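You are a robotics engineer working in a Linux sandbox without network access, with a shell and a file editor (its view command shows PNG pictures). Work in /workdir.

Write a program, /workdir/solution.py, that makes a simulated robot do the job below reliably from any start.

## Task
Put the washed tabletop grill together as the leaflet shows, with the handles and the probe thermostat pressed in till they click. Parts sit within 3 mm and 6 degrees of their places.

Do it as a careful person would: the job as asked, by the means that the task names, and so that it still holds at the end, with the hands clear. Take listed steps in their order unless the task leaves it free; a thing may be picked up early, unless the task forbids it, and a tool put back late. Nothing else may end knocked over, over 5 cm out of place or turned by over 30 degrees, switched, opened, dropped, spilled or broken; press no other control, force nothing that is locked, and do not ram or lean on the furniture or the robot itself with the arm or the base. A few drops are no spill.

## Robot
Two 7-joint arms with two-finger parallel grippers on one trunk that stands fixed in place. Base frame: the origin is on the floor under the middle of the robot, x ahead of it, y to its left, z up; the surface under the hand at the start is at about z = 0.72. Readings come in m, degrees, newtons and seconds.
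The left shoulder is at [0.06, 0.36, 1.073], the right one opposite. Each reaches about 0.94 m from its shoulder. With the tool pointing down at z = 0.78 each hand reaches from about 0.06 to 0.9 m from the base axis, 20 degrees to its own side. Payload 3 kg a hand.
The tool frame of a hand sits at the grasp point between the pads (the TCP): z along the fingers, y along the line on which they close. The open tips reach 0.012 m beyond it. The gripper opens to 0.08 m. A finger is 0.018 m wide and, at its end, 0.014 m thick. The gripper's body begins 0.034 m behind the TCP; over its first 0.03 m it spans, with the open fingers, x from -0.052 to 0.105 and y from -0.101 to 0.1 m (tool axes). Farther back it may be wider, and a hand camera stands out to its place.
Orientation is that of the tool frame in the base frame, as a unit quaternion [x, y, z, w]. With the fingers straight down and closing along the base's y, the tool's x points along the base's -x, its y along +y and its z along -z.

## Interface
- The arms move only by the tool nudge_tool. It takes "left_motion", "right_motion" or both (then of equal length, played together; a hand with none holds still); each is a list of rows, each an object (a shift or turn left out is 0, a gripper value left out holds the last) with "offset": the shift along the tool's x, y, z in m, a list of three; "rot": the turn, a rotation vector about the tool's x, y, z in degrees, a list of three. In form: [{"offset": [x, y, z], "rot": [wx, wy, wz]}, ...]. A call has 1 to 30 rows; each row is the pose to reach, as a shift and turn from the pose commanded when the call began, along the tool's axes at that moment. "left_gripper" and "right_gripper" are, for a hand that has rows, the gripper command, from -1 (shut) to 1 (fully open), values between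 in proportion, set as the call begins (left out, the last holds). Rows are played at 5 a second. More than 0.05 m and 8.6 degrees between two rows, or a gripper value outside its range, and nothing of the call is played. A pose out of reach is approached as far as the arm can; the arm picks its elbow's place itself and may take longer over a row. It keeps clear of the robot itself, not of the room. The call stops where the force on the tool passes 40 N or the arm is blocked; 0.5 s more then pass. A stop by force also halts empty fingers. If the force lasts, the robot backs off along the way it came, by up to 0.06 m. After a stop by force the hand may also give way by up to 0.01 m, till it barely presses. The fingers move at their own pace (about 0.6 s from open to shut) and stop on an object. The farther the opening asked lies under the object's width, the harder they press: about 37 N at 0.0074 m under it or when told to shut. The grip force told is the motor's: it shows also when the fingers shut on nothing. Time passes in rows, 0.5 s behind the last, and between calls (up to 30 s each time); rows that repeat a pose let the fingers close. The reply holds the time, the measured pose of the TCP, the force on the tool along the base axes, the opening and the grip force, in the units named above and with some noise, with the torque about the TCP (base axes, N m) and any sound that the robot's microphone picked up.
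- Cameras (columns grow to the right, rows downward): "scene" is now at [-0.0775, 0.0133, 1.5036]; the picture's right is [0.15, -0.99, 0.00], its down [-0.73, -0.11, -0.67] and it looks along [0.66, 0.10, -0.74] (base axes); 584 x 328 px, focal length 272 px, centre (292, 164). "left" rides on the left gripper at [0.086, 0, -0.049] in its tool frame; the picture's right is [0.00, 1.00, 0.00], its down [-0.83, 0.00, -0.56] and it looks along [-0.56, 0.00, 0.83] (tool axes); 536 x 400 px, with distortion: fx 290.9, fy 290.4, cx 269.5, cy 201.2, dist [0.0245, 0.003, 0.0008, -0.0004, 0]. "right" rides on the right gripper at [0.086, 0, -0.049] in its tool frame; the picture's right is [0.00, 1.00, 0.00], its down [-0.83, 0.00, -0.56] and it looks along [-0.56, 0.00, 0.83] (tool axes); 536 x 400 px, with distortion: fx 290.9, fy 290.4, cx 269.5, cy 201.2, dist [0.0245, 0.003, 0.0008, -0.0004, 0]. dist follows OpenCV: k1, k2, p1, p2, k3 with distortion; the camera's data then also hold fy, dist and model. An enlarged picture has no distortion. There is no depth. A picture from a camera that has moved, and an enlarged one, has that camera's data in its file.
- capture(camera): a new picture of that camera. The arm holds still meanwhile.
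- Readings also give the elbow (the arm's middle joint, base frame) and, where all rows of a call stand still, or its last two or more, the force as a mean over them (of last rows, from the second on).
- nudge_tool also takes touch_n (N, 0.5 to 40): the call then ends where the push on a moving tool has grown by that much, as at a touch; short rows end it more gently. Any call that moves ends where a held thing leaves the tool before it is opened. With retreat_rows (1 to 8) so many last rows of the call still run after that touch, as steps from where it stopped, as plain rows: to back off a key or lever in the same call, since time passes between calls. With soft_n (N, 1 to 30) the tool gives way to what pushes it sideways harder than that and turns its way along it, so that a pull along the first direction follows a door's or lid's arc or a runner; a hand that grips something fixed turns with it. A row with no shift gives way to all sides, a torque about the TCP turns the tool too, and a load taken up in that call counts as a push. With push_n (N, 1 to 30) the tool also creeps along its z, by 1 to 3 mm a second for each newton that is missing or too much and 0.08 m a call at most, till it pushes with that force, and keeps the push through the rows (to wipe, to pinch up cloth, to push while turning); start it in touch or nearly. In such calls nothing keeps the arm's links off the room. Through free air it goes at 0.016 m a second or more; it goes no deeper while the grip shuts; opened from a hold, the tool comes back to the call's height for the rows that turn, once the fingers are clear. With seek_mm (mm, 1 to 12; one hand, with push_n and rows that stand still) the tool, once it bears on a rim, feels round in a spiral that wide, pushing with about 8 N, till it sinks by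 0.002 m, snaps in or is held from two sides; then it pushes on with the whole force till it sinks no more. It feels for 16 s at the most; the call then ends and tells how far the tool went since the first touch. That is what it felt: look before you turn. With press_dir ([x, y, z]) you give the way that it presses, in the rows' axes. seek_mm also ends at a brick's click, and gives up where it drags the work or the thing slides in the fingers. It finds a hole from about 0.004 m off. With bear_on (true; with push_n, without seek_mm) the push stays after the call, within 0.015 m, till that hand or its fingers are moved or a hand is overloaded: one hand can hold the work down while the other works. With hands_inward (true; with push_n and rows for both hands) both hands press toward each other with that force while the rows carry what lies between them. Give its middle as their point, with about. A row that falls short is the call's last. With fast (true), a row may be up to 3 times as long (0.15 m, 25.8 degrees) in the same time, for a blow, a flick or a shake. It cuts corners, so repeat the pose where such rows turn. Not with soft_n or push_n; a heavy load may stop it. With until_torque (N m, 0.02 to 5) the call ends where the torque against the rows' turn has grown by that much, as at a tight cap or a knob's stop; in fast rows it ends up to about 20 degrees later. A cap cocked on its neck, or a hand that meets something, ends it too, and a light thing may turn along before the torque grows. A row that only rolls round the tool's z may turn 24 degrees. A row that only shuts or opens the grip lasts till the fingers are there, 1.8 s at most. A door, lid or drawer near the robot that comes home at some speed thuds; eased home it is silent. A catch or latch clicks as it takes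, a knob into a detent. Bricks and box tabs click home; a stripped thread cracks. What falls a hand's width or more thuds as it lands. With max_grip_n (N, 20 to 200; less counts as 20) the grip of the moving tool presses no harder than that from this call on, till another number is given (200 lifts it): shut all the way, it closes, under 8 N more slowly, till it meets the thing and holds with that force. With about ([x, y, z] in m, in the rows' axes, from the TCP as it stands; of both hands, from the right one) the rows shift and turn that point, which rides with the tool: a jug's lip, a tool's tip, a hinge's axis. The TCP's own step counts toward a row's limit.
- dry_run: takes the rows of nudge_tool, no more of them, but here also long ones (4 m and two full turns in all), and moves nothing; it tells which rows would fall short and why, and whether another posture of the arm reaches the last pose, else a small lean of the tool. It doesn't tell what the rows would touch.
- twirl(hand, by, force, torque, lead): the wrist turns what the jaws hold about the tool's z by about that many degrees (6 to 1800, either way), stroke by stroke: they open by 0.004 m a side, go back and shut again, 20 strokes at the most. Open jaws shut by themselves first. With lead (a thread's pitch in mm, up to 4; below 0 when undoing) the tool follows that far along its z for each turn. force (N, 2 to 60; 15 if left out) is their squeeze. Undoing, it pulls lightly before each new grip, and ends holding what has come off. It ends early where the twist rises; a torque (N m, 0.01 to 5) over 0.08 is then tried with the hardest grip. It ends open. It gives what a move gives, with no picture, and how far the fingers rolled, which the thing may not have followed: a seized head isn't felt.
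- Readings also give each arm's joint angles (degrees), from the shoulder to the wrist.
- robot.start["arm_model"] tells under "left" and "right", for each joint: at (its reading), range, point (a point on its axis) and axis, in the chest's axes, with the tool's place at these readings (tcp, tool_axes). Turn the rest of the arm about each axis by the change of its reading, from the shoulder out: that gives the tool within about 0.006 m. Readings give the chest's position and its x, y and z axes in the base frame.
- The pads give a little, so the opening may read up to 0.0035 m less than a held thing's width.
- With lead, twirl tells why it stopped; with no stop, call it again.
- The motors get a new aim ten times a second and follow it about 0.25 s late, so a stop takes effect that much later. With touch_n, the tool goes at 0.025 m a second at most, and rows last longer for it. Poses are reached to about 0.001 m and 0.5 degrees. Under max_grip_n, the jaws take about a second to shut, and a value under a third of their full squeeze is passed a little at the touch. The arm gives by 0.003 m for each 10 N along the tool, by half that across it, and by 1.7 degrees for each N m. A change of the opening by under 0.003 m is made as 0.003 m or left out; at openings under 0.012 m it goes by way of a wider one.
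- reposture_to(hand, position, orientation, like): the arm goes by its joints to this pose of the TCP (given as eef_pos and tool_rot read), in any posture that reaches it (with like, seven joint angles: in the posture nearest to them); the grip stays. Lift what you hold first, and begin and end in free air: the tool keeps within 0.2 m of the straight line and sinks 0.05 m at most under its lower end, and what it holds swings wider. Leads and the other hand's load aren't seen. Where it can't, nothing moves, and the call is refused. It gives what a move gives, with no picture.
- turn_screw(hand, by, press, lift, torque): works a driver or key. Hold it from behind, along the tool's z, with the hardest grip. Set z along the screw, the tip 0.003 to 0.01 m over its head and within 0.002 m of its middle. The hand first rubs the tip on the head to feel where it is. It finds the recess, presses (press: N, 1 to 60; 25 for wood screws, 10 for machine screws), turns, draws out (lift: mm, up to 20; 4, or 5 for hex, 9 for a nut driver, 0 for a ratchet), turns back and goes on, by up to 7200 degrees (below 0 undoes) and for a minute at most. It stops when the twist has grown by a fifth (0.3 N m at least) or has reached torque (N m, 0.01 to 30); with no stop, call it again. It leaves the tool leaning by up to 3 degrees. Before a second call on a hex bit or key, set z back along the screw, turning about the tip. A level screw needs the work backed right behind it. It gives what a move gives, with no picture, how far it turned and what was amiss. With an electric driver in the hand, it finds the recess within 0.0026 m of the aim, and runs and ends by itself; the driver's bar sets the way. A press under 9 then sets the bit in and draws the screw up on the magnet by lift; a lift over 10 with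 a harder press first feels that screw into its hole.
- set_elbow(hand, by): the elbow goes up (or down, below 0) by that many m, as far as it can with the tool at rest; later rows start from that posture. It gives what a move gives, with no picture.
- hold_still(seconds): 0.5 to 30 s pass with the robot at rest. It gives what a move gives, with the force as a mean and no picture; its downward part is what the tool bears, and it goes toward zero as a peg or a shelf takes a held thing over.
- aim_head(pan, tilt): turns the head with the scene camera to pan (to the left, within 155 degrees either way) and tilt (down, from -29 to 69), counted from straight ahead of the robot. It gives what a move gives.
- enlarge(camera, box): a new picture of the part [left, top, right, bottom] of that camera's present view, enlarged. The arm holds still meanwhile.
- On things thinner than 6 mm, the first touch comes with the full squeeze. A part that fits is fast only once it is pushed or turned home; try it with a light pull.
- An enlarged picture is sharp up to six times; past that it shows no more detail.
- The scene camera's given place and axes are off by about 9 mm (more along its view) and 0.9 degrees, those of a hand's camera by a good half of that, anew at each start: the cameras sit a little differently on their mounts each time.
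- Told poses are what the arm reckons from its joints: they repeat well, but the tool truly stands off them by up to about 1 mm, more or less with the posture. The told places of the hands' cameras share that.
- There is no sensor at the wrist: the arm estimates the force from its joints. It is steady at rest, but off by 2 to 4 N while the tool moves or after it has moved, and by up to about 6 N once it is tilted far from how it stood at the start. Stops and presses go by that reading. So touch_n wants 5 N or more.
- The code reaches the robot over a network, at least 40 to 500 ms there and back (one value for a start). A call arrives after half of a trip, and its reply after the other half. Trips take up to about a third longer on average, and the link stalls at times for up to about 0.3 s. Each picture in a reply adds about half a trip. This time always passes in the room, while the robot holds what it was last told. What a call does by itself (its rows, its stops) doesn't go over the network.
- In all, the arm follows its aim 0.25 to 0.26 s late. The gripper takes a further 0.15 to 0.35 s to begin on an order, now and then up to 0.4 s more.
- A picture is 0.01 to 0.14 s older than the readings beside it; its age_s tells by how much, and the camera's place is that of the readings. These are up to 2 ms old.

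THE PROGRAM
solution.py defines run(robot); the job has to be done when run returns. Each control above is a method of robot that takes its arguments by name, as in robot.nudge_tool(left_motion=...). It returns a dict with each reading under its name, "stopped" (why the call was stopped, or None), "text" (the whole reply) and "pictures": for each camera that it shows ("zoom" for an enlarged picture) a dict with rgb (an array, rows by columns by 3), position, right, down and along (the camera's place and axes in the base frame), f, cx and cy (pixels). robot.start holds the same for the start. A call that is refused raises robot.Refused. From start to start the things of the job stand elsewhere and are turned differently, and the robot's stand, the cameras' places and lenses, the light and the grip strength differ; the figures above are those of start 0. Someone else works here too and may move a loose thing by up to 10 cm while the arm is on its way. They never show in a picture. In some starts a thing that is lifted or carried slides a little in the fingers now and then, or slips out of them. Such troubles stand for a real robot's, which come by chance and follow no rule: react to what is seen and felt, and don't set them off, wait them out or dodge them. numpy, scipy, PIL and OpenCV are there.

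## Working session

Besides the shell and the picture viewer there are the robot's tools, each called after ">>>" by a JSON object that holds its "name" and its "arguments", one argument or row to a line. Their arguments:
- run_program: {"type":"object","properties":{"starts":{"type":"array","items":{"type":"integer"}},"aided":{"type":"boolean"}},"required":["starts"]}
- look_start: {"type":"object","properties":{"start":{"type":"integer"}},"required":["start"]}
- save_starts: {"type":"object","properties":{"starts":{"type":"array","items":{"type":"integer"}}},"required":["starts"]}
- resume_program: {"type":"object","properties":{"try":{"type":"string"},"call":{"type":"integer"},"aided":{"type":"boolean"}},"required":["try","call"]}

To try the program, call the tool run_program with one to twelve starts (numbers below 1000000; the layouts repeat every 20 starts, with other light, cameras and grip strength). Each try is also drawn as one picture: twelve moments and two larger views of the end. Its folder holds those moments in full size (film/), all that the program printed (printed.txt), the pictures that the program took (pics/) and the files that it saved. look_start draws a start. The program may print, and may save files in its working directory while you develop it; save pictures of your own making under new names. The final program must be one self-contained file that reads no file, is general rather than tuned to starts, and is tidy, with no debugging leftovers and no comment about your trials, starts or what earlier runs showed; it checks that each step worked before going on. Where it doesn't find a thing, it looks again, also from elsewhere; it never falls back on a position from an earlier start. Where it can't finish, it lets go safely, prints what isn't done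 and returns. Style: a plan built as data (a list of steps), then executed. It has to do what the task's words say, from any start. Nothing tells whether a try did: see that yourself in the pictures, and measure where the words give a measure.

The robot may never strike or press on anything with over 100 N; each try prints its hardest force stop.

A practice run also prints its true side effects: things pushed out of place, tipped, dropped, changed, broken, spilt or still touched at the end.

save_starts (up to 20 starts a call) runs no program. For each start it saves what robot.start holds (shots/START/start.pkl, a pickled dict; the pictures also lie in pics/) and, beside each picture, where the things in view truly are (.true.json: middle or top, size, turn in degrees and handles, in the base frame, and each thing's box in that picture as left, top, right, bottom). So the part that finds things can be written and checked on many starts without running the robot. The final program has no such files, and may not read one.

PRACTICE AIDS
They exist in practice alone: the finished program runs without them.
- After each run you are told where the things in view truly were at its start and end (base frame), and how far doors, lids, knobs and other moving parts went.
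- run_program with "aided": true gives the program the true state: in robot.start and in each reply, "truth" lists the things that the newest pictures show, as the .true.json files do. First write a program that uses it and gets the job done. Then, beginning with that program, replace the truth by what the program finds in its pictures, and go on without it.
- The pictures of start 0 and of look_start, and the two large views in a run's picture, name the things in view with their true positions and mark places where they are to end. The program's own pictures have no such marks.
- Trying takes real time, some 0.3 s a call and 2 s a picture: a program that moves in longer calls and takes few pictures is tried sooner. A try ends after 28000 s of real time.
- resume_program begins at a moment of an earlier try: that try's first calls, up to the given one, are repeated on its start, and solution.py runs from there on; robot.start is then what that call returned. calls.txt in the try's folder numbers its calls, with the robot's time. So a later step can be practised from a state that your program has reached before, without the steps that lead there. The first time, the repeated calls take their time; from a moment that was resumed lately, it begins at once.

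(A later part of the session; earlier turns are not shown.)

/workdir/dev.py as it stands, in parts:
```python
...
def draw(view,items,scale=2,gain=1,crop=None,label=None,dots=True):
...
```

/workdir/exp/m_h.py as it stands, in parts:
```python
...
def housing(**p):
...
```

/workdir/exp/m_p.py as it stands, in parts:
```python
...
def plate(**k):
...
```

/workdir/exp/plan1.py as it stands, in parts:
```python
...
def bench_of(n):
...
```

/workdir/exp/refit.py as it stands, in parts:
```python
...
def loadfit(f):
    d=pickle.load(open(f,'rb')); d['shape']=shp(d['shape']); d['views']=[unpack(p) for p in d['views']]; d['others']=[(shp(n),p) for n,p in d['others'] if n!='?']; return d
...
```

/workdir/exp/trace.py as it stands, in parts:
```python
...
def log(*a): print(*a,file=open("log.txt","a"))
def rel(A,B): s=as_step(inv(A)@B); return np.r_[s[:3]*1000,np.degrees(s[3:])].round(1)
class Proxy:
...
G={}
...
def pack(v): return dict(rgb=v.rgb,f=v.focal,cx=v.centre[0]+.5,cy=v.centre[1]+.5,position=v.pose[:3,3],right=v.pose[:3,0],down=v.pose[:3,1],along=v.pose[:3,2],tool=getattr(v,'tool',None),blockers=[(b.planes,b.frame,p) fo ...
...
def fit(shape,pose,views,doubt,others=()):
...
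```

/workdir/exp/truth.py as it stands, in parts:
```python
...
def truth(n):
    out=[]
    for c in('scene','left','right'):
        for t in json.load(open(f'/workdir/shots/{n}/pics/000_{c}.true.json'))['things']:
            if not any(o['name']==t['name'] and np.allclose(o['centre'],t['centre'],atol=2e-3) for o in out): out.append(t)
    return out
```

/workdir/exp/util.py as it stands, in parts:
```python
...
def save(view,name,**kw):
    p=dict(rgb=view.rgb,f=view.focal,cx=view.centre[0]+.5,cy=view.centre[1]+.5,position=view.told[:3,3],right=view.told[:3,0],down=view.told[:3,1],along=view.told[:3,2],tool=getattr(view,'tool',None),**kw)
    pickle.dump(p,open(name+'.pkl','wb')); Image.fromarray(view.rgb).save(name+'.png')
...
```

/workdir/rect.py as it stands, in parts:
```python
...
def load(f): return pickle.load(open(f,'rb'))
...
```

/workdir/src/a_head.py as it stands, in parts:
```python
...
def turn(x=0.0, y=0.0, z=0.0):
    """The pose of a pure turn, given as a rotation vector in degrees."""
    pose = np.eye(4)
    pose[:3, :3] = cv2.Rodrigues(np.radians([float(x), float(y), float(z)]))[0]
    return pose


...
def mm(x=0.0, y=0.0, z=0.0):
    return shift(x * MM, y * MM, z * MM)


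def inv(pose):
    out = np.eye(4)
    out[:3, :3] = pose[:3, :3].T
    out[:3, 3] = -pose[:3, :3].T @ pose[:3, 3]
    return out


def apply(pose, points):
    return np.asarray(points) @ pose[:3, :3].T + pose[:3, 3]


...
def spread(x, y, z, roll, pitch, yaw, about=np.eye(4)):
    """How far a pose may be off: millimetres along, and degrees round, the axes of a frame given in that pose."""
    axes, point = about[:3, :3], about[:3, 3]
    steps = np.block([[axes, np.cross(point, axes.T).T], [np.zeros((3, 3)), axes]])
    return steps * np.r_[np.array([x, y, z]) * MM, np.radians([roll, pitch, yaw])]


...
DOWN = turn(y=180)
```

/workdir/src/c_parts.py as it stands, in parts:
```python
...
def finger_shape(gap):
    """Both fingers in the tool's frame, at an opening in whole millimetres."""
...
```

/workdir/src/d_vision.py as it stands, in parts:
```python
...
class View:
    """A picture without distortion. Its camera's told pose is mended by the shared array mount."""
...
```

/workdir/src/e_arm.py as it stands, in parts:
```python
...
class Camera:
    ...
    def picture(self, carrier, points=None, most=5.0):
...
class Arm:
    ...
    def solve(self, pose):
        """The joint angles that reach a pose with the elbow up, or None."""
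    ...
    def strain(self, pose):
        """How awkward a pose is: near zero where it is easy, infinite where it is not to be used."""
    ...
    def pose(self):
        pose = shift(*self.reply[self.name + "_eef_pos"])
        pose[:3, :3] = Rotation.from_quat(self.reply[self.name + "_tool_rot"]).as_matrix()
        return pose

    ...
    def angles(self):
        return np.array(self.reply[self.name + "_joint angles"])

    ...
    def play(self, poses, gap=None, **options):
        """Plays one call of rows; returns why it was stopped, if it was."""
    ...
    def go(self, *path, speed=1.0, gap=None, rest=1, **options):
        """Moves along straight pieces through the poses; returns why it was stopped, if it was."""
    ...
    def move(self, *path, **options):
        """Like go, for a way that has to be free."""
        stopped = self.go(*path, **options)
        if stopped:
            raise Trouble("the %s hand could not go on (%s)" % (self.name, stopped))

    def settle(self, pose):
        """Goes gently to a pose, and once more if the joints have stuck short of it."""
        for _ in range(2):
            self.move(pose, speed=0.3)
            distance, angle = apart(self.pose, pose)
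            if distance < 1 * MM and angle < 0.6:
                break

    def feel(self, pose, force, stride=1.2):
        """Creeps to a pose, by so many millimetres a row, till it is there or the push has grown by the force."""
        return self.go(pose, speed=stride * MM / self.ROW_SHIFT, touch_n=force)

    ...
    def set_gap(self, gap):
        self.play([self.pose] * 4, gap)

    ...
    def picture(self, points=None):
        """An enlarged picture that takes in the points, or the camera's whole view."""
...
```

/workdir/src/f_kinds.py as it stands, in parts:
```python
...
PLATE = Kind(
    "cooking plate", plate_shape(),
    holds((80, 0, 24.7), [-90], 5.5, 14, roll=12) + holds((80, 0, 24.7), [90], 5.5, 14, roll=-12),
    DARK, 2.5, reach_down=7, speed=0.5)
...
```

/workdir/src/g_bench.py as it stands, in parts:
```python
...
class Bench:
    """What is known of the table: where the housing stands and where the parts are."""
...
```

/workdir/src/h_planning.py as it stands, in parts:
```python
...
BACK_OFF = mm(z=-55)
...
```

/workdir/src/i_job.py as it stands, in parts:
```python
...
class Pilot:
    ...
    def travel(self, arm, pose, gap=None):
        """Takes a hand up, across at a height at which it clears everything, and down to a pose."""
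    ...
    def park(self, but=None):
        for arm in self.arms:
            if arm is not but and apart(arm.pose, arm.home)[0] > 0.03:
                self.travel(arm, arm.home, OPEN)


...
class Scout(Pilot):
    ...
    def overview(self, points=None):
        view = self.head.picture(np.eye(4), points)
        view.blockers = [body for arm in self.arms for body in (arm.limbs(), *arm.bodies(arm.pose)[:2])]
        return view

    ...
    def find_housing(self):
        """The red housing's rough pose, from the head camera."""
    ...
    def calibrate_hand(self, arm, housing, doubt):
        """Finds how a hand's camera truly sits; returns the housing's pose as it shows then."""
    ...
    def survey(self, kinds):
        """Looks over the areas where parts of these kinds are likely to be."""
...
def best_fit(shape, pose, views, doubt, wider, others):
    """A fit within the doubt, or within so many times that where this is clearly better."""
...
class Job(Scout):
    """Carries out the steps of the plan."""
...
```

View /workdir/tmp/a.png

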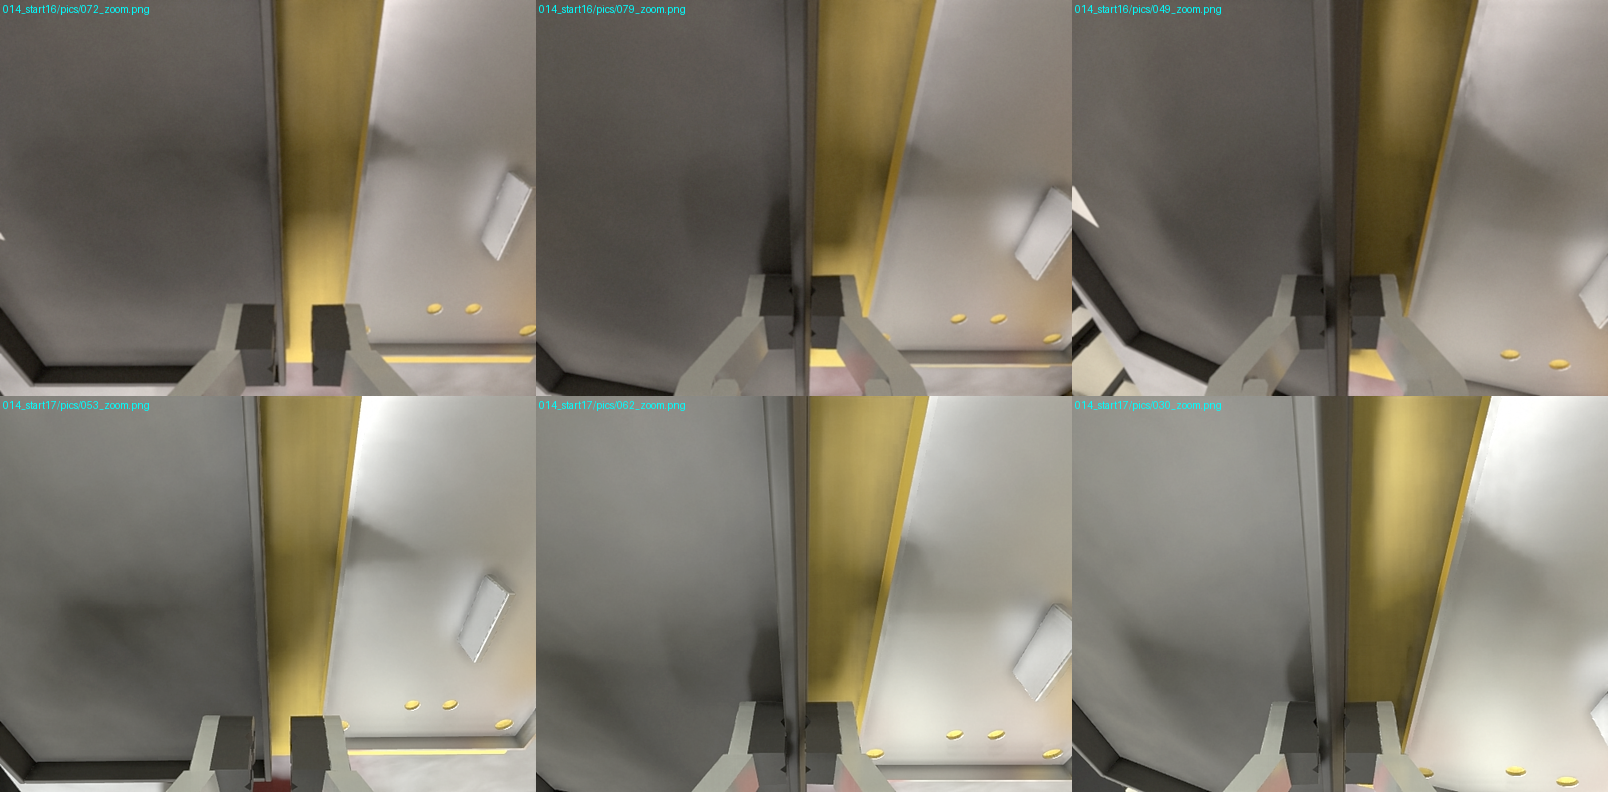

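```bash
cd /workdir && cat > tmp/p1.py <<'E'
from exp.refit import *
import json
def pic(run,n):
    d=json.load(open(f'{run}/pics/{n}_zoom.json')); d['rgb']=np.array(Image.open(f'{run}/pics/{n}_zoom.png').convert('RGB')); return d
ims=[]
for run,a,b in(('runs/014_start16','072','079'),('runs/014_start17','053','062'),('runs/014_start9','102','109')):
    f=sorted(glob.glob(run+'/f0*plate.pkl'))[-1]; d=loadfit(f); va=View(pic(run,a)); mount=inv(va.told)@d['views'][0].pose
    vb=View(pic(run,b),mount); vb.focal*=d['views'][0].focal/va.focal
    tool=vb.pose@inv(d['views'][0].pose)@d['views'][0].tool; vb.blockers=[(finger_shape(5),tool)]
    P=mm(z=25)@d['found']; A=mm(79,0,20)
    for p in(0,-4,-8,4):
        r=fit(PLATE.shape,P@A@turn(y=p)@inv(A),[vb],spread(1,1,1.5,1,1,1,A)); print(run,p,'%.2f'%r.score,r.count,rel(P@A,r.pose@A))
        if p in(0,-8): ims.append(draw(vb,[(PLATE.shape,r.pose)],1.5))
out=Image.new('RGB',(1608,594*3))
for i,m in enumerate(ims): out.paste(m,(i%2*804,i//2*594))
out.crop((0,0,1608,1188)).save('tmp/a.png')
E
./py tmp/p1.py
```

```text
runs/014_start16 0 0.89 77 [-0.2  0.  -0.4 -0.1 -0.   0.2]
runs/014_start16 -4 0.87 137 [-0.1 -0.  -0.7 -0.1 -1.3  0.2]
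runs/014_start16 -8 0.89 119 [ 0.7  0.3 -0.   0.3 -8.8  0.2]
runs/014_start16 4 0.88 78 [-0.6  0.  -0.4 -0.1  3.9  0.2]
runs/014_start17 0 0.95 110 [ 0.1 -0.  -1.2 -0.4  1.6  0.2]
runs/014_start17 -4 0.95 87 [ 0.9 -0.  -0.6  0.  -5.5  0.2]
runs/014_start17 -8 0.95 88 [ 1.1  0.  -0.8 -0.1 -8.1  0.2]
runs/014_start17 4 0.94 62 [-0.1  0.  -1.1 -0.3  4.   0.2]
runs/014_start9 0 0.86 106 [ 0.9  0.  -0.2 -0.1 -0.6 -0.3]
runs/014_start9 -4 0.85 108 [ 0.9 -0.  -1.  -0.2 -1.7 -0.3]
runs/014_start9 -8 0.68 101 [ 1.6 -0.  -0.2  0.1 -8.2 -0.4]
runs/014_start9 4 0.85 116 [ 0.5  0.  -0.2 -0.1  3.  -0.3]
```

View /workdir/tmp/a.png

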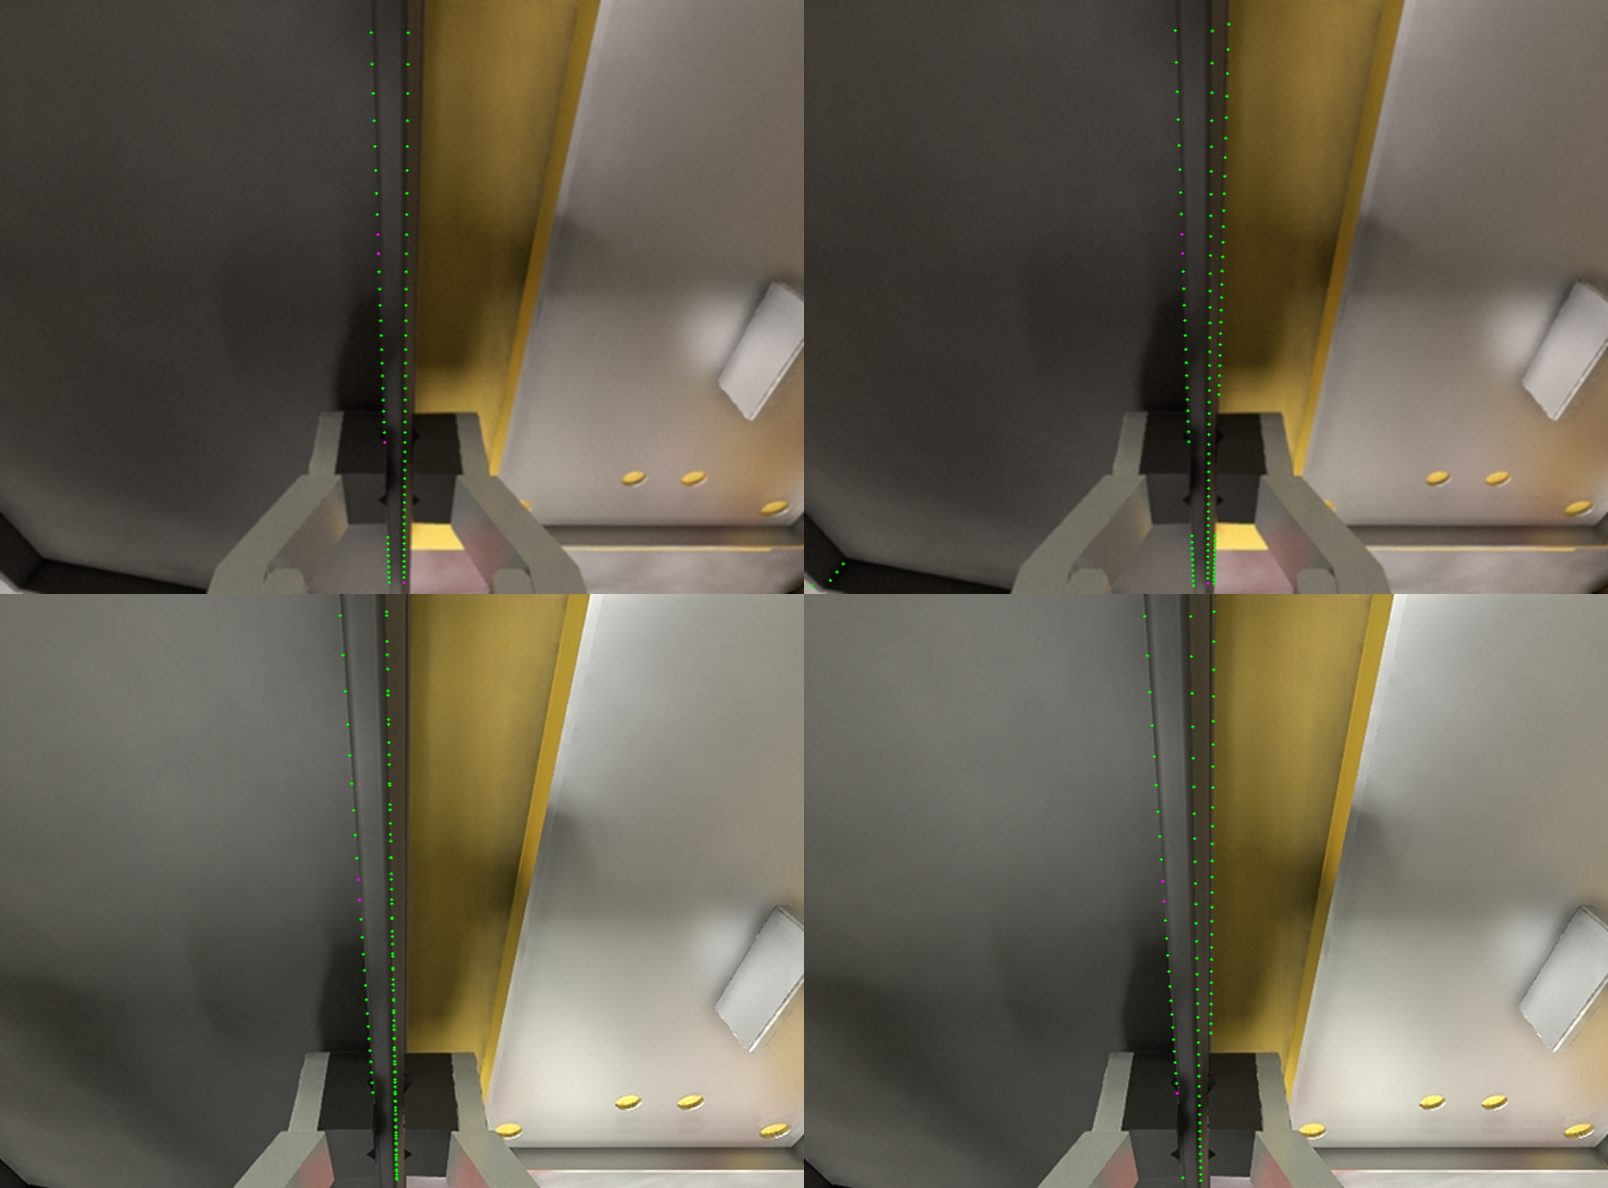

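```bash
cd /workdir && grep -h "RECOGNISE cooking" runs/012_start*/log.txt runs/010*/log.txt | grep array | cut -c1-140; cat > tmp/p2.py <<'E'
from exp.truth import *
for n in range(20):
    T=truth(n); h=[t for t in T if t['name']=='grill housing'][0]['centre']
    s='%2d h %.3f %.3f'%(n,h[0],h[1])
    for nm in('cooking plate','heat reflector'):
        for t in T:
            if t['name']==nm: s+=' | %s %4.0f %4.0f yaw %4.0f'%(nm[:5],(t['centre'][0]-h[0])*1000,(t['centre'][1]-h[1])*1000,t['yaw'])
    print(s)
print([t for t in T if t['name']=='cooking plate'])
E
./py tmp/p2.py; ls runs/006_start5 | head -80 | tr '\n' ' '
```

```text
  RECOGNISE cooking plate v [1, 2] [array([-72.4, 420.5,   6.7,  -0.2,  -0.1, -21.3])] missing 0 scores [np.float64(0.97), np.float64(0.39),
  RECOGNISE cooking plate v [11, 12] [array([-72.3, 420.5,   6.3,  -0.2,  -0.2, -20.8])] missing 0 scores [np.float64(0.93), np.float64(0.37
  RECOGNISE cooking plate v [1, 2] [array([-123.4,  405.9,    6.5,   -2.3,    1.7,  174.4])] missing 0 scores [np.float64(0.95), np.float64(
  RECOGNISE cooking plate v [11, 12] [array([-119.6,  405.6,    6.4,   -2.9,    1.7,  173.5])] missing 0 scores [np.float64(0.93), np.float6
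  RECOGNISE cooking plate v [13, 14] [array([-122. ,  404.8,    6.1,   -2.8,    1.6,  172.7])] missing 0 scores [np.float64(0.93), np.float6
  RECOGNISE cooking plate v [15, 16] [array([-119.5,  404.4,    6.4,   -2.9,    1.7,  171.7])] missing 0 scores [np.float64(0.92), np.float6
  RECOGNISE cooking plate v [17, 18] [array([-114.7,  399.8,    6.4,   -3.1,    1.7,  169.7])] missing 0 scores [np.float64(0.95), np.float6
  RECOGNISE cooking plate v [19, 20] [array([-112.3,  399.5,    7.2,   -0. ,   -0.3,  168.8])] missing 0 scores [np.float64(0.93), np.float6
  RECOGNISE cooking plate v [21, 22] [array([-109. ,  398.8,    7.3,   -0.1,   -0.4,  168.4])] missing 0 scores [np.float64(0.92), np.float6
  RECOGNISE cooking plate v [23, 24] [array([-89.8, 339.6,   7.1,  -0.1,  -0.4, 152.2])] missing 0 scores [np.float64(0.95), np.float64(0.43
  RECOGNISE cooking plate v [25, 26] [array([-90.3, 340.6,   6.8,  -0. ,  -0.4, 150.9])] missing 0 scores [np.float64(0.95), np.float64(0.42
  RECOGNISE cooking plate v [27, 28] [array([-90. , 340.2,   6.9,   0. ,  -0.4, 151.7])] missing 0 scores [np.float64(0.94), np.float64(0.38
  RECOGNISE cooking plate v [1, 2] [array([-53.7, 376.8,   6.5,  -0.1,  -0.2,  -4.6])] missing 0 scores [np.float64(0.91), np.float64(0.39),
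  RECOGNISE cooking plate v [1, 2] [array([-82.5, 361. ,   5.4,  -0.6,  -0. ,   7.3])] missing 0 scores [np.float64(0.84), np.float64(0.33),
  RECOGNISE cooking plate v [9, 10] [array([-78.5, 361.1,   5. ,  -0.2,  -0.2,   6.5])] missing 0 scores [np.float64(0.89), np.float64(0.34)
  RECOGNISE cooking plate v [11, 12] [array([-77.4, 360.2,   5. ,  -0.1,   0. ,   5.1])] missing 0 scores [np.float64(0.9), np.float64(0.34)
  RECOGNISE cooking plate v [13, 14] [array([-77.3, 360.3,   5.2,  -0.1,  -0.1,   5.1])] missing 0 scores [np.float64(0.84), np.float64(0.4)
  RECOGNISE cooking plate v [15, 16] [array([-77.4, 359.5,   5.3,  -0. ,  -0. ,   5. ])] missing 0 scores [np.float64(0.85), np.float64(0.35
  RECOGNISE cooking plate v [17, 18] [array([-75.1, 360.1,   5.1,  -0.1,  -0.1,   5.4])] missing 0 scores [np.float64(0.86), np.float64(0.35
  RECOGNISE cooking plate v [19, 20] [array([-78. , 359.7,   5.1,  -0.1,  -0.1,   4.8])] missing 0 scores [np.float64(0.84), np.float64(0.42
  RECOGNISE cooking plate v [21, 22] [array([-77.1, 360. ,   5.1,  -0.1,  -0.2,   4.7])] missing 0 scores [np.float64(0.85), np.float64(0.35
  RECOGNISE cooking plate v [23, 24] [array([-81.4, 359.7,   5.1,  -0. ,  -0.1,   4. ])] missing 0 scores [np.float64(0.84), np.float64(0.41
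  RECOGNISE cooking plate v [25, 26] [array([-76.5, 360.5,   5.2,  -0.2,  -0.1,   4.2])] missing 0 scores [np.float64(0.85), np.float64(0.34
  RECOGNISE cooking plate v [1, 2] [array([-97.6, 330.7,   4.7,  -0.5,   0.5,   6. ])] missing 0 scores [np.float64(0.87), np.float64(0.38),
  RECOGNISE cooking plate v [9, 10] [array([-4.5, 26.6, 62.2,  0.4, -1.6,  0.4])] missing 0 scores [np.float64(0.93), np.float64(0.42), np.f
  RECOGNISE cooking plate v [11, 12] [array([-0.2,  0.7, 55.4,  0.1, -0.2,  0.1])] missing 0 scores [np.float64(0.91), np.float64(0.57), np.
  RECOGNISE cooking plate v [13, 14] [array([-3.2,  1.4, 55.6, -0.1, -0.1, -0.5])] missing 0 scores [np.float64(0.93), np.float64(0.53), np.
  RECOGNISE cooking plate v [1, 2] [array([-88.8, 336.8,   4.8,  -0.2,   0.4,   7.3])] missing 0 scores [np.float64(0.89), np.float64(0.36),
  RECOGNISE cooking plate v [1, 2] [array([-76. , 351.4,   5.8,  -0.2,   0.2,   5.7])] missing 0 scores [np.float64(0.9), np.float64(0.47), 
  RECOGNISE cooking plate v [1, 2] [array([-69.3, 389.8,   5.4,  -0.3,  -0.2, -18.4])] missing 0 scores [np.float64(0.92), np.float64(0.37),
  RECOGNISE cooking plate v [1, 2] [array([-81. , 341. ,   6.8,   0. ,   0.1,   4.2])] missing 0 scores [np.float64(0.89), np.float64(0.4), 
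  RECOGNISE cooking plate v [1, 2] [array([-73.9, 376.5,   6.6,  -0.1,   0. ,  -2.2])] missing 0 scores [np.float64(0.93), np.float64(0.36),
  RECOGNISE cooking plate v [9, 10] [array([-62.7, 338. ,   6.6,   0. ,   0.1,  -1.4])] missing 0 scores [np.float64(0.94), np.float64(0.41)
  RECOGNISE cooking plate v [11, 12] [array([-6.2, 34.2, 62.4, -0. ,  0.1,  0.7])] missing 0 scores [np.float64(0.93), np.float64(0.55), np.
  RECOGNISE cooking plate v [1, 2] [array([-77. , 340.7,   5.6,  -0.1,   0.3,   4.2])] missing 0 scores [np.float64(0.92), np.float64(0.37),
  RECOGNISE cooking plate v [1, 2] [array([-83.6, 347.4,   6.6,   0.1,   0. ,  -7.6])] missing 0 scores [np.float64(0.92), np.float64(0.41),
  RECOGNISE cooking plate v [7, 8] [array([-86.5, 346.5,   5.9,  -0.1,   0.1,  -7.4])] missing 0 scores [np.float64(0.93), np.float64(0.54),
  RECOGNISE cooking plate [array([-98.4, 357.7,   5.8,  -0.1,   0.1,  -1.2])] missing 0 3s
  RECOGNISE cooking plate [array([-69.2, 374.6,   6.8,  -0.2,  -0.2,  -0.4])] missing 0 3s
  RECOGNISE cooking plate [array([-95.3, 338.8,   5.5,  -0.2,   0.3,   6. ])] missing 0 3s
 0 h 0.615 0.265 | cooki  -99  359 yaw  -91 | heat    80  355 yaw  -91
 1 h 0.615 0.165 | cooki  -87  333 yaw  -85 | heat    91  350 yaw  -85
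 2 h 0.665 0.265 | cooki  -76  351 yaw  -84 | heat   102  369 yaw  -84
 3 h 0.615 0.115 | cooki  -96  339 yaw  -84 | heat    90  383 yaw   84
 4 h 0.565 0.115 | cooki  -70  390 yaw -108 | heat   100  334 yaw -108
 5 h 0.515 0.065 | cooki  -80  341 yaw  -86 | heat   134  403 yaw  -86
 6 h 0.565 0.215 | cooki -107  368 yaw  -93 | heat    72  360 yaw  -93
 7 h 0.565 0.165 | cooki  -72  376 yaw  -92 | heat    95  399 yaw  -93
 8 h 0.565 0.265 | cooki  -77  342 yaw  -86 | heat   136  346 yaw   93
 9 h 0.565 0.215 | cooki  -84  347 yaw  -98 | heat    94  323 yaw  -98
10 h 0.665 0.165 | cooki  -70  375 yaw  -90 | heat   109  374 yaw  -90
11 h 0.665 0.115 | cooki  -72  420 yaw -111 | heat   121  321 yaw  -95
12 h 0.615 0.115 | cooki  -84  360 yaw  -94 | heat    95  348 yaw  -94
13 h 0.515 0.215 | cooki -125  406 yaw   84 | heat   111  325 yaw  -79
14 h 0.665 0.115 | cooki  -47  377 yaw  -90 | heat   132  377 yaw  -90
15 h 0.665 0.265 | cooki  -54  377 yaw  -95 | heat   124  363 yaw  -95
16 h 0.665 0.165 | cooki  -83  362 yaw  -83 | heat    95  385 yaw  -83
17 h 0.515 0.215 | cooki  -98  330 yaw  -84 | heat    80  349 yaw  -84
18 h 0.565 0.065 | cooki  -54  357 yaw  -86 | heat   124  369 yaw  -86
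19 h 0.665 0.065 | cooki  -84  342 yaw  -83 | heat    93  365 yaw  -83
[{'name': 'cooking plate', 'centre': [0.581, 0.407, 0.739], 'size': [0.24, 0.162, 0.026], 'yaw': -83.0, 'tilt': 0, 'foot_top_z': [0.726, 0.752], 'box': [177, 157, 245, 192]}]
cal_l.p cal_r.p calls.txt chute_r_0_8.pkl chute_r_0_8.png chute_r_180_45.pkl chute_r_180_45.png chute_r_90_50.pkl chute_r_90_50.png cup_r_0_8.pkl cup_r_0_8.png cup_r_180_45.pkl cup_r_180_45.png cup_r_90_50.pkl cup_r_90_50.png elem_r_-70_50.pkl elem_r_-70_50.png elem_r_0_45.pkl elem_r_0_45.png elem_r_0_8.pkl elem_r_0_8.png elem_r_180_45.pkl elem_r_180_45.png elem_r_90_50.pkl elem_r_90_50.png film film.png handle_r_0_8.pkl handle_r_0_8.png handle_r_180_45.pkl handle_r_180_45.png handle_r_90_50.pkl handle_r_90_50.png hous_l_-120_34.pkl hous_l_-120_34.png hous_l_-180_25.pkl hous_l_-180_25.png hous_l_-50_30.pkl hous_l_-50_30.png hous_l_0_15.pkl hous_l_0_15.png hous_l_60_34.pkl hous_l_60_34.png hous_r_-50_30.pkl hous_r_-50_30.png hous_r_0_15.pkl hous_r_0_15.png hous_r_10_48.pkl hous_r_10_48.png hous_r_120_34.pkl hous_r_120_34.png hous_r_180_25.pkl hous_r_180_25.png hous_r_60_34.pkl hous_r_60_34.png leaf_l_-60_34.pkl leaf_l_-60_34.png leaf_l_-90_34.pkl leaf_l_-90_34.png leaf_l_0_45.pkl leaf_l_0_45.png pics plate_l_-180_45.pkl plate_l_-180_45.png plate_l_-70_40.pkl plate_l_-70_40.png plate_l_0_8.pkl plate_l_0_8.png printed.txt rack_l_-60_30.pkl rack_l_-60_30.png rack_l_0_15.pkl rack_l_0_15.png rack_l_0_45.pkl rack_l_0_45.png rack_l_50_30.pkl rack_l_50_30.png refl_l_-180_45.pkl refl_l_-180_45.png refl_l_-70_40.pkl 
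```

```bash
cd /workdir && cat > tmp/p3.py <<'E'
from exp.plan1 import *
E0=mm(-81,0,10)
for n in range(20):
    job=bench_of(n); B=job.bench; a=job.arms[1]; p=[p for p in B.parts if p.kind is PLATE][0]
    s='%2d'%n
    for nm,pose in(('pick',p.pose),('seat',B.housing@mm(z=56))):
        for yaw in(-90,90):
            H=mm(79,0,26)@turn(z=yaw)@DOWN; o=[a.strain(pose@E0@turn(y=-t)@inv(E0)@H) for t in(0,15,30,45,55)]
            s+=' | %s'%' '.join('%3.0f'%x for x in o)
            if yaw==-90: q=a.solve(pose@E0@turn(y=-45)@inv(E0)@H)
        s+=' '+str(q.round().astype(int) if q is not None else None)
    print(s)
print(a.limits)
E
./py tmp/p3.py
```

```text
 0 |   0   0   4 inf inf |   0   0   1 inf inf [-29  17   0 133 118  24 128] |   0   0   3 inf inf |   1   2   6 inf inf [ 18  21  -2 142  24 -29 -99]
 1 |   0   1 inf inf inf |   0   1 inf inf inf [-25  25   1 153 -19 -43 -89] |   0   0   1 inf inf |   3 inf   4 inf inf [  15   19    0  122 -117   12   38]
 2 |   0   0   3 inf inf |   0   0   3 inf inf [-40  33   3 131 -43 -31 -76] |   0   0   2 inf inf |   1   1 inf inf inf [  18   26   -3  132   25  -24 -101]
 3 |   0   1 inf inf inf |   0   1 inf inf inf [-16  24   0 157  -9 -45 -90] |   0   0   0   3 inf |   4 inf   4   3 inf [  21   21   -1  121 -107   15   33]
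 4 |   0   0 inf inf inf |   0   0   2 inf inf [-19   9   0 145 116  28 123] |   0   0   0   4 inf |   4 inf   1   4 inf [  23   15    0  129 -112   17   39]
 5 |   0   5 inf inf inf |   0   5 inf inf inf [ -9  21   0 171  -4 -57 -91] |   0   0   0   2 inf | inf inf   0   2 inf [  32   12   -1  133 -104   22   39]
 6 |   0   1 inf inf inf |   0   1   2 inf inf [-29   9   0 145 122  27 121] |   0   0   3 inf inf |   2 inf   3 inf inf [  29   19   -2  146   37  -32 -102]
 7 |   0   1 inf inf inf |   0   1 inf inf inf [-21  11  -1 142 133  23 118] |   0   0   1 inf inf |   3 inf   1 inf inf [  17   13    1  131 -121   14   45]
 8 |   0   1 inf inf inf |   0   1 inf inf inf [-28  14  -1 138 128  22 122] |   0   0   4 inf inf |   1   3   4 inf inf [ 20  17  -2 151  23 -33 -96]
 9 |   0   1 inf inf inf |   0   1   2 inf inf [-26  10   0 144 119  27 123] |   0   0   3 inf inf |   2 inf   3 inf inf [  29   19   -2  146   37  -32 -102]
10 |   0   0   4 inf inf |   0   0   4 inf inf [-31  31   2 136 -37 -34 -80] |   0   0   0 inf inf |   2 inf inf inf inf [  35   31   -5  120   60  -22 -124]
11 |   0   0   2 inf inf |   0   0   0   2   4 [-20  21   1 128 103  27 135] |   0   0   0   2 inf |   3 inf inf   2 inf [  19   27   -2  112 -101   12   24]
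12 |   0   1 inf inf inf |   0   1 inf inf inf [-26  25   2 152 -30 -42 -89] |   0   0   0   3 inf |   4 inf   4   3 inf [  21   21   -1  121 -107   15   33]
13 |   3   1   0   0   0 |   3   1   0   0   0 [-29  19  -1 129 -25  73  71] |   0   0 inf inf inf |   2 inf inf inf inf [  13    5    1  141 -135   14   56]
14 |   0   0   4 inf inf |   0   0   4 inf inf [-23  31   2 137 -26 -33 -84] |   0   0   0   2 inf |   3 inf inf   2 inf [  19   27   -2  112 -101   12   24]
15 |   0   0   0 inf inf |   0   0   0   2 inf [ -27   28    1  117  104   21 -219] |   0   0   2 inf inf |   1   1 inf inf inf [  18   26   -3  132   25  -24 -101]
16 |   0   0 inf inf inf |   0   0 inf inf inf [-26  29   1 142 -20 -36 -86] |   0   0   0 inf inf |   2 inf inf inf inf [  35   31   -5  120   60  -22 -124]
17 |   0   3 inf inf inf |   0   3 inf inf inf [-26   3   0 153 142  24 110] |   0   0 inf inf inf |   2 inf inf inf inf [  13    5    1  141 -135   14   56]
18 |   0   2 inf inf inf |   0   2 inf inf inf [-11  23   0 159  -6 -47 -91] |   0   0   0   2 inf | inf inf   1   2 inf [  29   18   -1  126 -102   20   34]
19 |   0   1 inf inf inf |   0   1 inf inf inf [ -4  27   0 148   3 -39 -90] |   0   0   0   1 inf | inf inf inf   1 inf [ 25  29  -2 109 -92  15  20]
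[[-164.  164.]
 [ -99.   99.]
 [-164.  164.]
 [   6.  174.]
 [-164.  164.]
 [ -33.  179.]
 [-209.  119.]]
```

```bash
cd /workdir && cat > tmp/p3.py <<'E'
from exp.plan1 import *
E0=mm(81,0,10)
for n in range(20):
    job=bench_of(n); B=job.bench; a=job.arms[1]; p=[p for p in B.parts if p.kind is PLATE][0]
    s='%2d'%n
    for nm,pose in(('pick',p.pose),('seat',B.housing@mm(z=56))):
        for yaw in(-90,90):
            H=mm(-79,22,26)@turn(z=yaw)@DOWN; o=[a.strain(pose@E0@turn(y=t)@inv(E0)@H) for t in(0,15,30,45,55)]
            s+=' | %s'%' '.join('%3.0f'%x for x in o)
            if yaw==-90: q=a.solve(pose@E0@turn(y=45)@inv(E0)@H)
        s+=' '+str(q.round().astype(int) if q is not None else None)
    print(s)
E
./py tmp/p3.py
```

```text
 0 |   0   0   0   0   0 |   0   0   0   0   0 [ -26   36   -1   99  -19   87 -109] |   0   0   0   0   0 |   1   0   0   0   1 [  6  38   0  87   4 100 -85]
 1 |   1   0   0   0   0 |   1   0   0   0   0 [-16  31   0 107  -8  86 -98] |   0   0   0   0   1 |   3   2   1   1   3 [ 14  41   0  81  10 101 -78]
 2 |   0   0   0   0   2 |   0   0   0   0   2 [ -23   48   -1   78  -12   98 -105] |   0   0   0   0 inf |   1   0   0   0 inf [  5  49   0  68   4 108 -85]
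 3 |   2   0   0   0   0 |   2   0   0   0   0 [-12  29   0 112  -5  85 -94] |   0   0   0   0   2 | inf   3   2   2   5 [ 17  44   1  77  13 102 -74]
 4 |   1   0   0   0   0 |   1   0   0   0   0 [ -13   26   -1  117  -22   79 -109] |   0   0   0   0   0 | inf   3   2   2   2 [ 19  35   0  92  13  96 -75]
 5 | inf   2   0   0   0 | inf   2   0   0   0 [ -9  17   0 131  -4  77 -93] |   0   0   0   0   0 | inf inf   3   3   3 [ 25  30   1 100  17  91 -71]
 6 |   1   0   0   0   0 |   1   0   0   0   0 [ -24   26   -1  117  -19   79 -107] |   0   0   0   0   0 |   2   1   1   1   1 [ 11  31   0  99   8  94 -82]
 7 |   1   0   0   0   0 |   1   0   0   0   0 [ -19   28    0  112  -15   82 -104] |   0   0   0   0   0 |   4   2   1   1   2 [ 15  33   0  96  11  95 -78]
 8 |   0   0   0   0   0 |   0   0   0   0   0 [ -26   32   -1  107  -16   85 -105] |   0   0   0   0   0 |   1   0   0   0   0 [  6  30   0 101   5  94 -85]
 9 |   1   0   0   0   0 |   1   0   0   0   0 [ -21   27   -1  114  -20   80 -108] |   0   0   0   0   0 |   2   1   1   1   1 [ 11  31   0  99   8  94 -82]
10 |   0   0   0   0   0 |   0   0   0   0   0 [ -16   43   -1   86  -12   94 -103] |   0   0   0   0 inf |   3   2   1   2 inf [ 13  53   0  61   9 110 -77]
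11 |   0   0   0   0   0 |   0   0   0   0   0 [ -12   40   -1   92  -23   88 -115] |   0   0   0   1 inf |   4   2   2   4 inf [ 16  57   1  53  12 113 -73]
12 |   1   0   0   0   0 |   1   0   0   0   0 [ -12   31    0  108  -11   85 -101] |   0   0   0   0   2 | inf   3   2   2   5 [ 17  44   1  77  12 102 -74]
13 |   0   0   2   4   5 |   0   1 inf inf inf [-39   3   0 154 111  32 -60] |   1   0   0   0   0 |   3   1   1   1   1 [ 12  23   0 112   8  89 -81]
14 |   0   0   0   0   1 |   0   0   0   0   1 [ -12   45    0   82   -9   97 -100] |   0   0   0   1 inf |   4   2   2   4 inf [ 16  57   1  53  12 113 -73]
15 |   0   0   0   0 inf |   0   0   0   0 inf [ -22   53   -1   69  -19   99 -114] |   0   0   0   0 inf |   1   0   0   0 inf [  5  49   0  68   4 108 -85]
16 |   0   0   0   0   0 |   0   0   0   0   0 [-17  41   0  90  -7  93 -98] |   0   0   0   0 inf |   3   2   1   2 inf [ 13  53   0  61   9 110 -77]
17 |   5   1   0   0   0 |   5   1   0   0   0 [ -25   20    0  127  -14   77 -101] |   1   0   0   0   0 |   3   1   1   1   1 [ 12  23   0 112   8  89 -81]
18 |   2   0   0   0   0 |   2   0   0   0   0 [ -9  27   0 115  -4  83 -93] |   0   0   0   0   0 | inf   4   3   3   4 [ 23  38   1  87  16  97 -71]
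19 |   0   0   0   0   0 |   0   0   0   0   0 [ -7  36   0  98   0  91 -90] |   0   0   0   4 inf | inf   4   3   8 inf [ 19  65   1  39  15 118 -68]
```

```bash
cd /workdir
cat > exp/e8.py <<'E'
def run(robot):
    robot=G['r']=Proxy(robot); G['t0']=time.time(); job=Job(robot); job.park(); H=job.find_housing(); job.bench=Bench(H); a=job.arms[1]
    H=job.calibrate_hand(a,H,spread(20,20,3,.1,.1,5)); B=job.bench=Bench(H); job.survey([PLATE]); part=B.parts[0]
    def state(tag): log('ST',tag,'gap %.2f grip %.1f'%(a.opening,a.reply['left_gripper_force']),'F',a.force,'T',np.array(a.reply['left_wrist_torque'])@part.pose[:3,:3],'q',a.angles.round())
    best=mm(-79,23,26)@turn(z=-90)@DOWN; gap=12; E0=mm(81,0,10)
    log('SOLVE',a.solve(part.pose@best))
    job.travel(a,part.pose@best@BACK_OFF,gap)
    v=a.picture(apply(part.pose,PLATE.shape.frame)); part.pose=best_fit(PLATE.shape,part.pose,[v],spread(2,2,.5,.2,.2,1),3,[]).pose; tool=part.pose@best
    a.settle(tool@mm(z=-30)); a.feel(tool@mm(z=-8),7,4); a.feel(tool@mm(z=8),5); log('TRY depth',rel(tool,a.pose))
    state('open'); a.set_gap(0); state('shut'); P=a.pose@inv(best)
    def at(t,up=0): return mm(z=up-10*(1-np.cos(np.radians(t)))-min(t,30)/30*8)@P@E0@turn(y=t)@inv(E0)@best
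    for t in(15,30,50): a.go(*[at(s) for s in range(t-10,t+1,5)],speed=.4); state('tip %d'%t)
    a.go(at(50,40),speed=.2); state('lift')
    pickle.dump(pack(job.overview(apply(at(50,40)@inv(best),PLATE.shape.frame))),open('u50.pkl','wb'))
    a.go(at(60,40),at(70,40),speed=.4); state('70')
    pickle.dump(dict(pack(job.overview(apply(a.pose@inv(best),PLATE.shape.frame))),plate=a.pose@inv(best)),open('u70.pkl','wb'))
    a.go(at(60,40),at(50,40),speed=.4)
    a.play([at(50,z) for z in(55,30,55,30,55,30,40,40,40,40)]); state('shake')
    for t in range(45,-1,-5):
        a.go(at(t,40),speed=.3,rest=5); state('air %d'%t)
        if a.opening>5.5: break
    a.feel(at(t,-10),6,2); a.go(*[at(s) for s in range(t,-1,-5)],speed=.3); a.set_gap(gap); a.move(a.pose@BACK_OFF,speed=.4)
E
./mk exp/e8.py
```

```text
(no output)
```

>>> {"name": "run_program", "arguments": {
  "starts": [16,5,17]
}}

```text
start 16: the program ran to its end; ended at 84 s after 43 calls; force stops 0; side effects: none; picture: runs/015_start16/film.png
truly, at the start (base frame, m): grill housing middle [0.665, 0.165, 0.751], turned -90.0 degrees; cooking plate middle [0.582, 0.527, 0.739], turned -83.0 degrees; heat reflector middle [0.76, 0.55, 0.735], turned -83.0 degrees; insulator middle [0.669, -0.025, 0.733], turned -168.0 degrees; insulator middle [0.637, -0.108, 0.739], turned 44.0 degrees; insulator middle [0.648, -0.143, 0.739], turned -91.0 degrees; insulator middle [0.647, -0.186, 0.739], turned -91.0 degrees; heating element middle [0.784, -0.144, 0.737], turned -91.0 degrees; grease chute middle [0.647, -0.235, 0.739], turned -91.0 degrees; grease cup middle [0.538, -0.181, 0.739], turned 54.0 degrees; bun warmer middle [0.594, -0.317, 0.733], turned -179.0 degrees; long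 splash guard middle [0.861, 0.158, 0.759], turned -88.0 degrees; sloped splash guard middle [0.836, 0.158, 0.759], turned -88.0 degrees; sloped splash guard middle [0.811, 0.157, 0.759], turned -88.0 degrees; carrying handle middle [0.704, -0.09, 0.751], turned -1.0 degrees; carrying handle middle [0.702, -0.2, 0.751], turned -1.0 degrees
truly, at the end (base frame, m): grill housing middle [0.665, 0.165, 0.751], turned -90.0 degrees; cooking plate middle [0.58, 0.528, 0.739], turned -82.0 degrees; heat reflector middle [0.76, 0.55, 0.735], turned -83.0 degrees; insulator middle [0.669, -0.025, 0.733], turned -168.0 degrees; insulator middle [0.637, -0.108, 0.739], turned 44.0 degrees; insulator middle [0.648, -0.143, 0.739], turned -91.0 degrees; insulator middle [0.647, -0.186, 0.739], turned -91.0 degrees; heating element middle [0.784, -0.144, 0.737], turned -91.0 degrees; grease chute middle [0.647, -0.235, 0.739], turned -91.0 degrees; grease cup middle [0.538, -0.181, 0.739], turned 54.0 degrees; bun warmer middle [0.594, -0.317, 0.733], turned -179.0 degrees; long splash guard middle [0.861, 0.158, 0.759], turned -88.0 degrees; sloped splash guard middle [0.836, 0.158, 0.759], turned -88.0 degrees; sloped splash guard middle [0.811, 0.157, 0.759], turned -88.0 degrees; carrying handle middle [0.704, -0.09, 0.751], turned -1.0 degrees; carrying handle middle [0.702, -0.2, 0.751], turned -1.0 degrees

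start 5: the program ran to its end; ended at 106 s after 46 calls; force stops 0; side effects: none; picture: runs/015_start5/film.png
truly, at the start (base frame, m): grill housing middle [0.515, 0.065, 0.751], turned -90.0 degrees; cooking plate middle [0.435, 0.406, 0.739], turned -86.0 degrees; heat reflector middle [0.649, 0.468, 0.735], turned -86.0 degrees; insulator middle [0.483, -0.137, 0.739], turned 88.0 degrees; insulator middle [0.512, -0.194, 0.739], turned -172.0 degrees; insulator middle [0.5, -0.236, 0.739], turned -90.0 degrees; insulator middle [0.5, -0.279, 0.739], turned -90.0 degrees; heating element middle [0.68, -0.376, 0.734], turned 92.0 degrees; grease chute middle [0.513, -0.323, 0.739], turned 85.0 degrees; grease cup middle [0.406, -0.282, 0.739], turned -130.0 degrees; bun warmer middle [0.47, -0.439, 0.733], turned 18.0 degrees; long splash guard middle [0.698, 0.068, 0.759], turned -89.0 degrees; sloped splash guard middle [0.673, 0.067, 0.759], turned -89.0 degrees; sloped splash guard middle [0.648, 0.066, 0.759], turned -89.0 degrees; carrying handle middle [0.555, -0.182, 0.751], turned 0.0 degrees; carrying handle middle [0.555, -0.292, 0.751], turned 0.0 degrees
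truly, at the end (base frame, m): grill housing middle [0.515, 0.065, 0.751], turned -90.0 degrees; cooking plate middle [0.436, 0.406, 0.739], turned -86.0 degrees; heat reflector middle [0.649, 0.468, 0.735], turned -86.0 degrees; insulator middle [0.483, -0.137, 0.739], turned 88.0 degrees; insulator middle [0.512, -0.194, 0.739], turned -172.0 degrees; insulator middle [0.5, -0.236, 0.739], turned -90.0 degrees; insulator middle [0.5, -0.279, 0.739], turned -90.0 degrees; heating element middle [0.68, -0.376, 0.734], turned 92.0 degrees; grease chute middle [0.513, -0.323, 0.739], turned 85.0 degrees; grease cup middle [0.406, -0.282, 0.739], turned -130.0 degrees; bun warmer middle [0.47, -0.439, 0.733], turned 18.0 degrees; long splash guard middle [0.698, 0.068, 0.759], turned -89.0 degrees; sloped splash guard middle [0.673, 0.067, 0.759], turned -89.0 degrees; sloped splash guard middle [0.648, 0.066, 0.759], turned -89.0 degrees; carrying handle middle [0.555, -0.182, 0.751], turned 0.0 degrees; carrying handle middle [0.555, -0.292, 0.751], turned 0.0 degrees

start 17: the program ran to its end; ended at 90 s after 46 calls; force stops 0; side effects: none; picture: runs/015_start17/film.png
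truly, at the start (base frame, m): grill housing middle [0.515, 0.215, 0.751], turned -90.0 degrees; cooking plate middle [0.417, 0.545, 0.739], turned -84.0 degrees; heat reflector middle [0.595, 0.564, 0.735], turned -84.0 degrees; insulator middle [0.498, -0.028, 0.739], turned 67.0 degrees; insulator middle [0.417, 0.025, 0.733], turned -120.0 degrees; insulator middle [0.506, -0.099, 0.739], turned -90.0 degrees; insulator middle [0.506, -0.142, 0.739], turned -90.0 degrees; heating element middle [0.684, -0.146, 0.737], turned -100.0 degrees; grease chute middle [0.506, -0.191, 0.739], turned -90.0 degrees; grease cup middle [0.407, -0.15, 0.739], turned -173.0 degrees; bun warmer middle [0.463, -0.298, 0.73], turned -21.0 degrees; long splash guard middle [0.714, 0.167, 0.759], turned -94.0 degrees; sloped splash guard middle [0.689, 0.169, 0.759], turned -94.0 degrees; sloped splash guard middle [0.664, 0.17, 0.759], turned -94.0 degrees; carrying handle middle [0.56, -0.044, 0.751], turned 0.0 degrees; carrying handle middle [0.561, -0.154, 0.751], turned 0.0 degrees
truly, at the end (base frame, m): grill housing middle [0.515, 0.215, 0.751], turned -90.0 degrees; cooking plate middle [0.418, 0.545, 0.739], turned -84.0 degrees; heat reflector middle [0.595, 0.564, 0.735], turned -84.0 degrees; insulator middle [0.498, -0.028, 0.739], turned 67.0 degrees; insulator middle [0.417, 0.025, 0.733], turned -120.0 degrees; insulator middle [0.506, -0.099, 0.739], turned -90.0 degrees; insulator middle [0.506, -0.142, 0.739], turned -90.0 degrees; heating element middle [0.684, -0.146, 0.737], turned -100.0 degrees; grease chute middle [0.506, -0.191, 0.739], turned -90.0 degrees; grease cup middle [0.407, -0.15, 0.739], turned -173.0 degrees; bun warmer middle [0.463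, -0.298, 0.73], turned -21.0 degrees; long splash guard middle [0.714, 0.167, 0.759], turned -94.0 degrees; sloped splash guard middle [0.689, 0.169, 0.759], turned -94.0 degrees; sloped splash guard middle [0.664, 0.17, 0.759], turned -94.0 degrees; carrying handle middle [0.56, -0.044, 0.751], turned 0.0 degrees; carrying handle middle [0.561, -0.154, 0.751], turned 0.0 degrees
```

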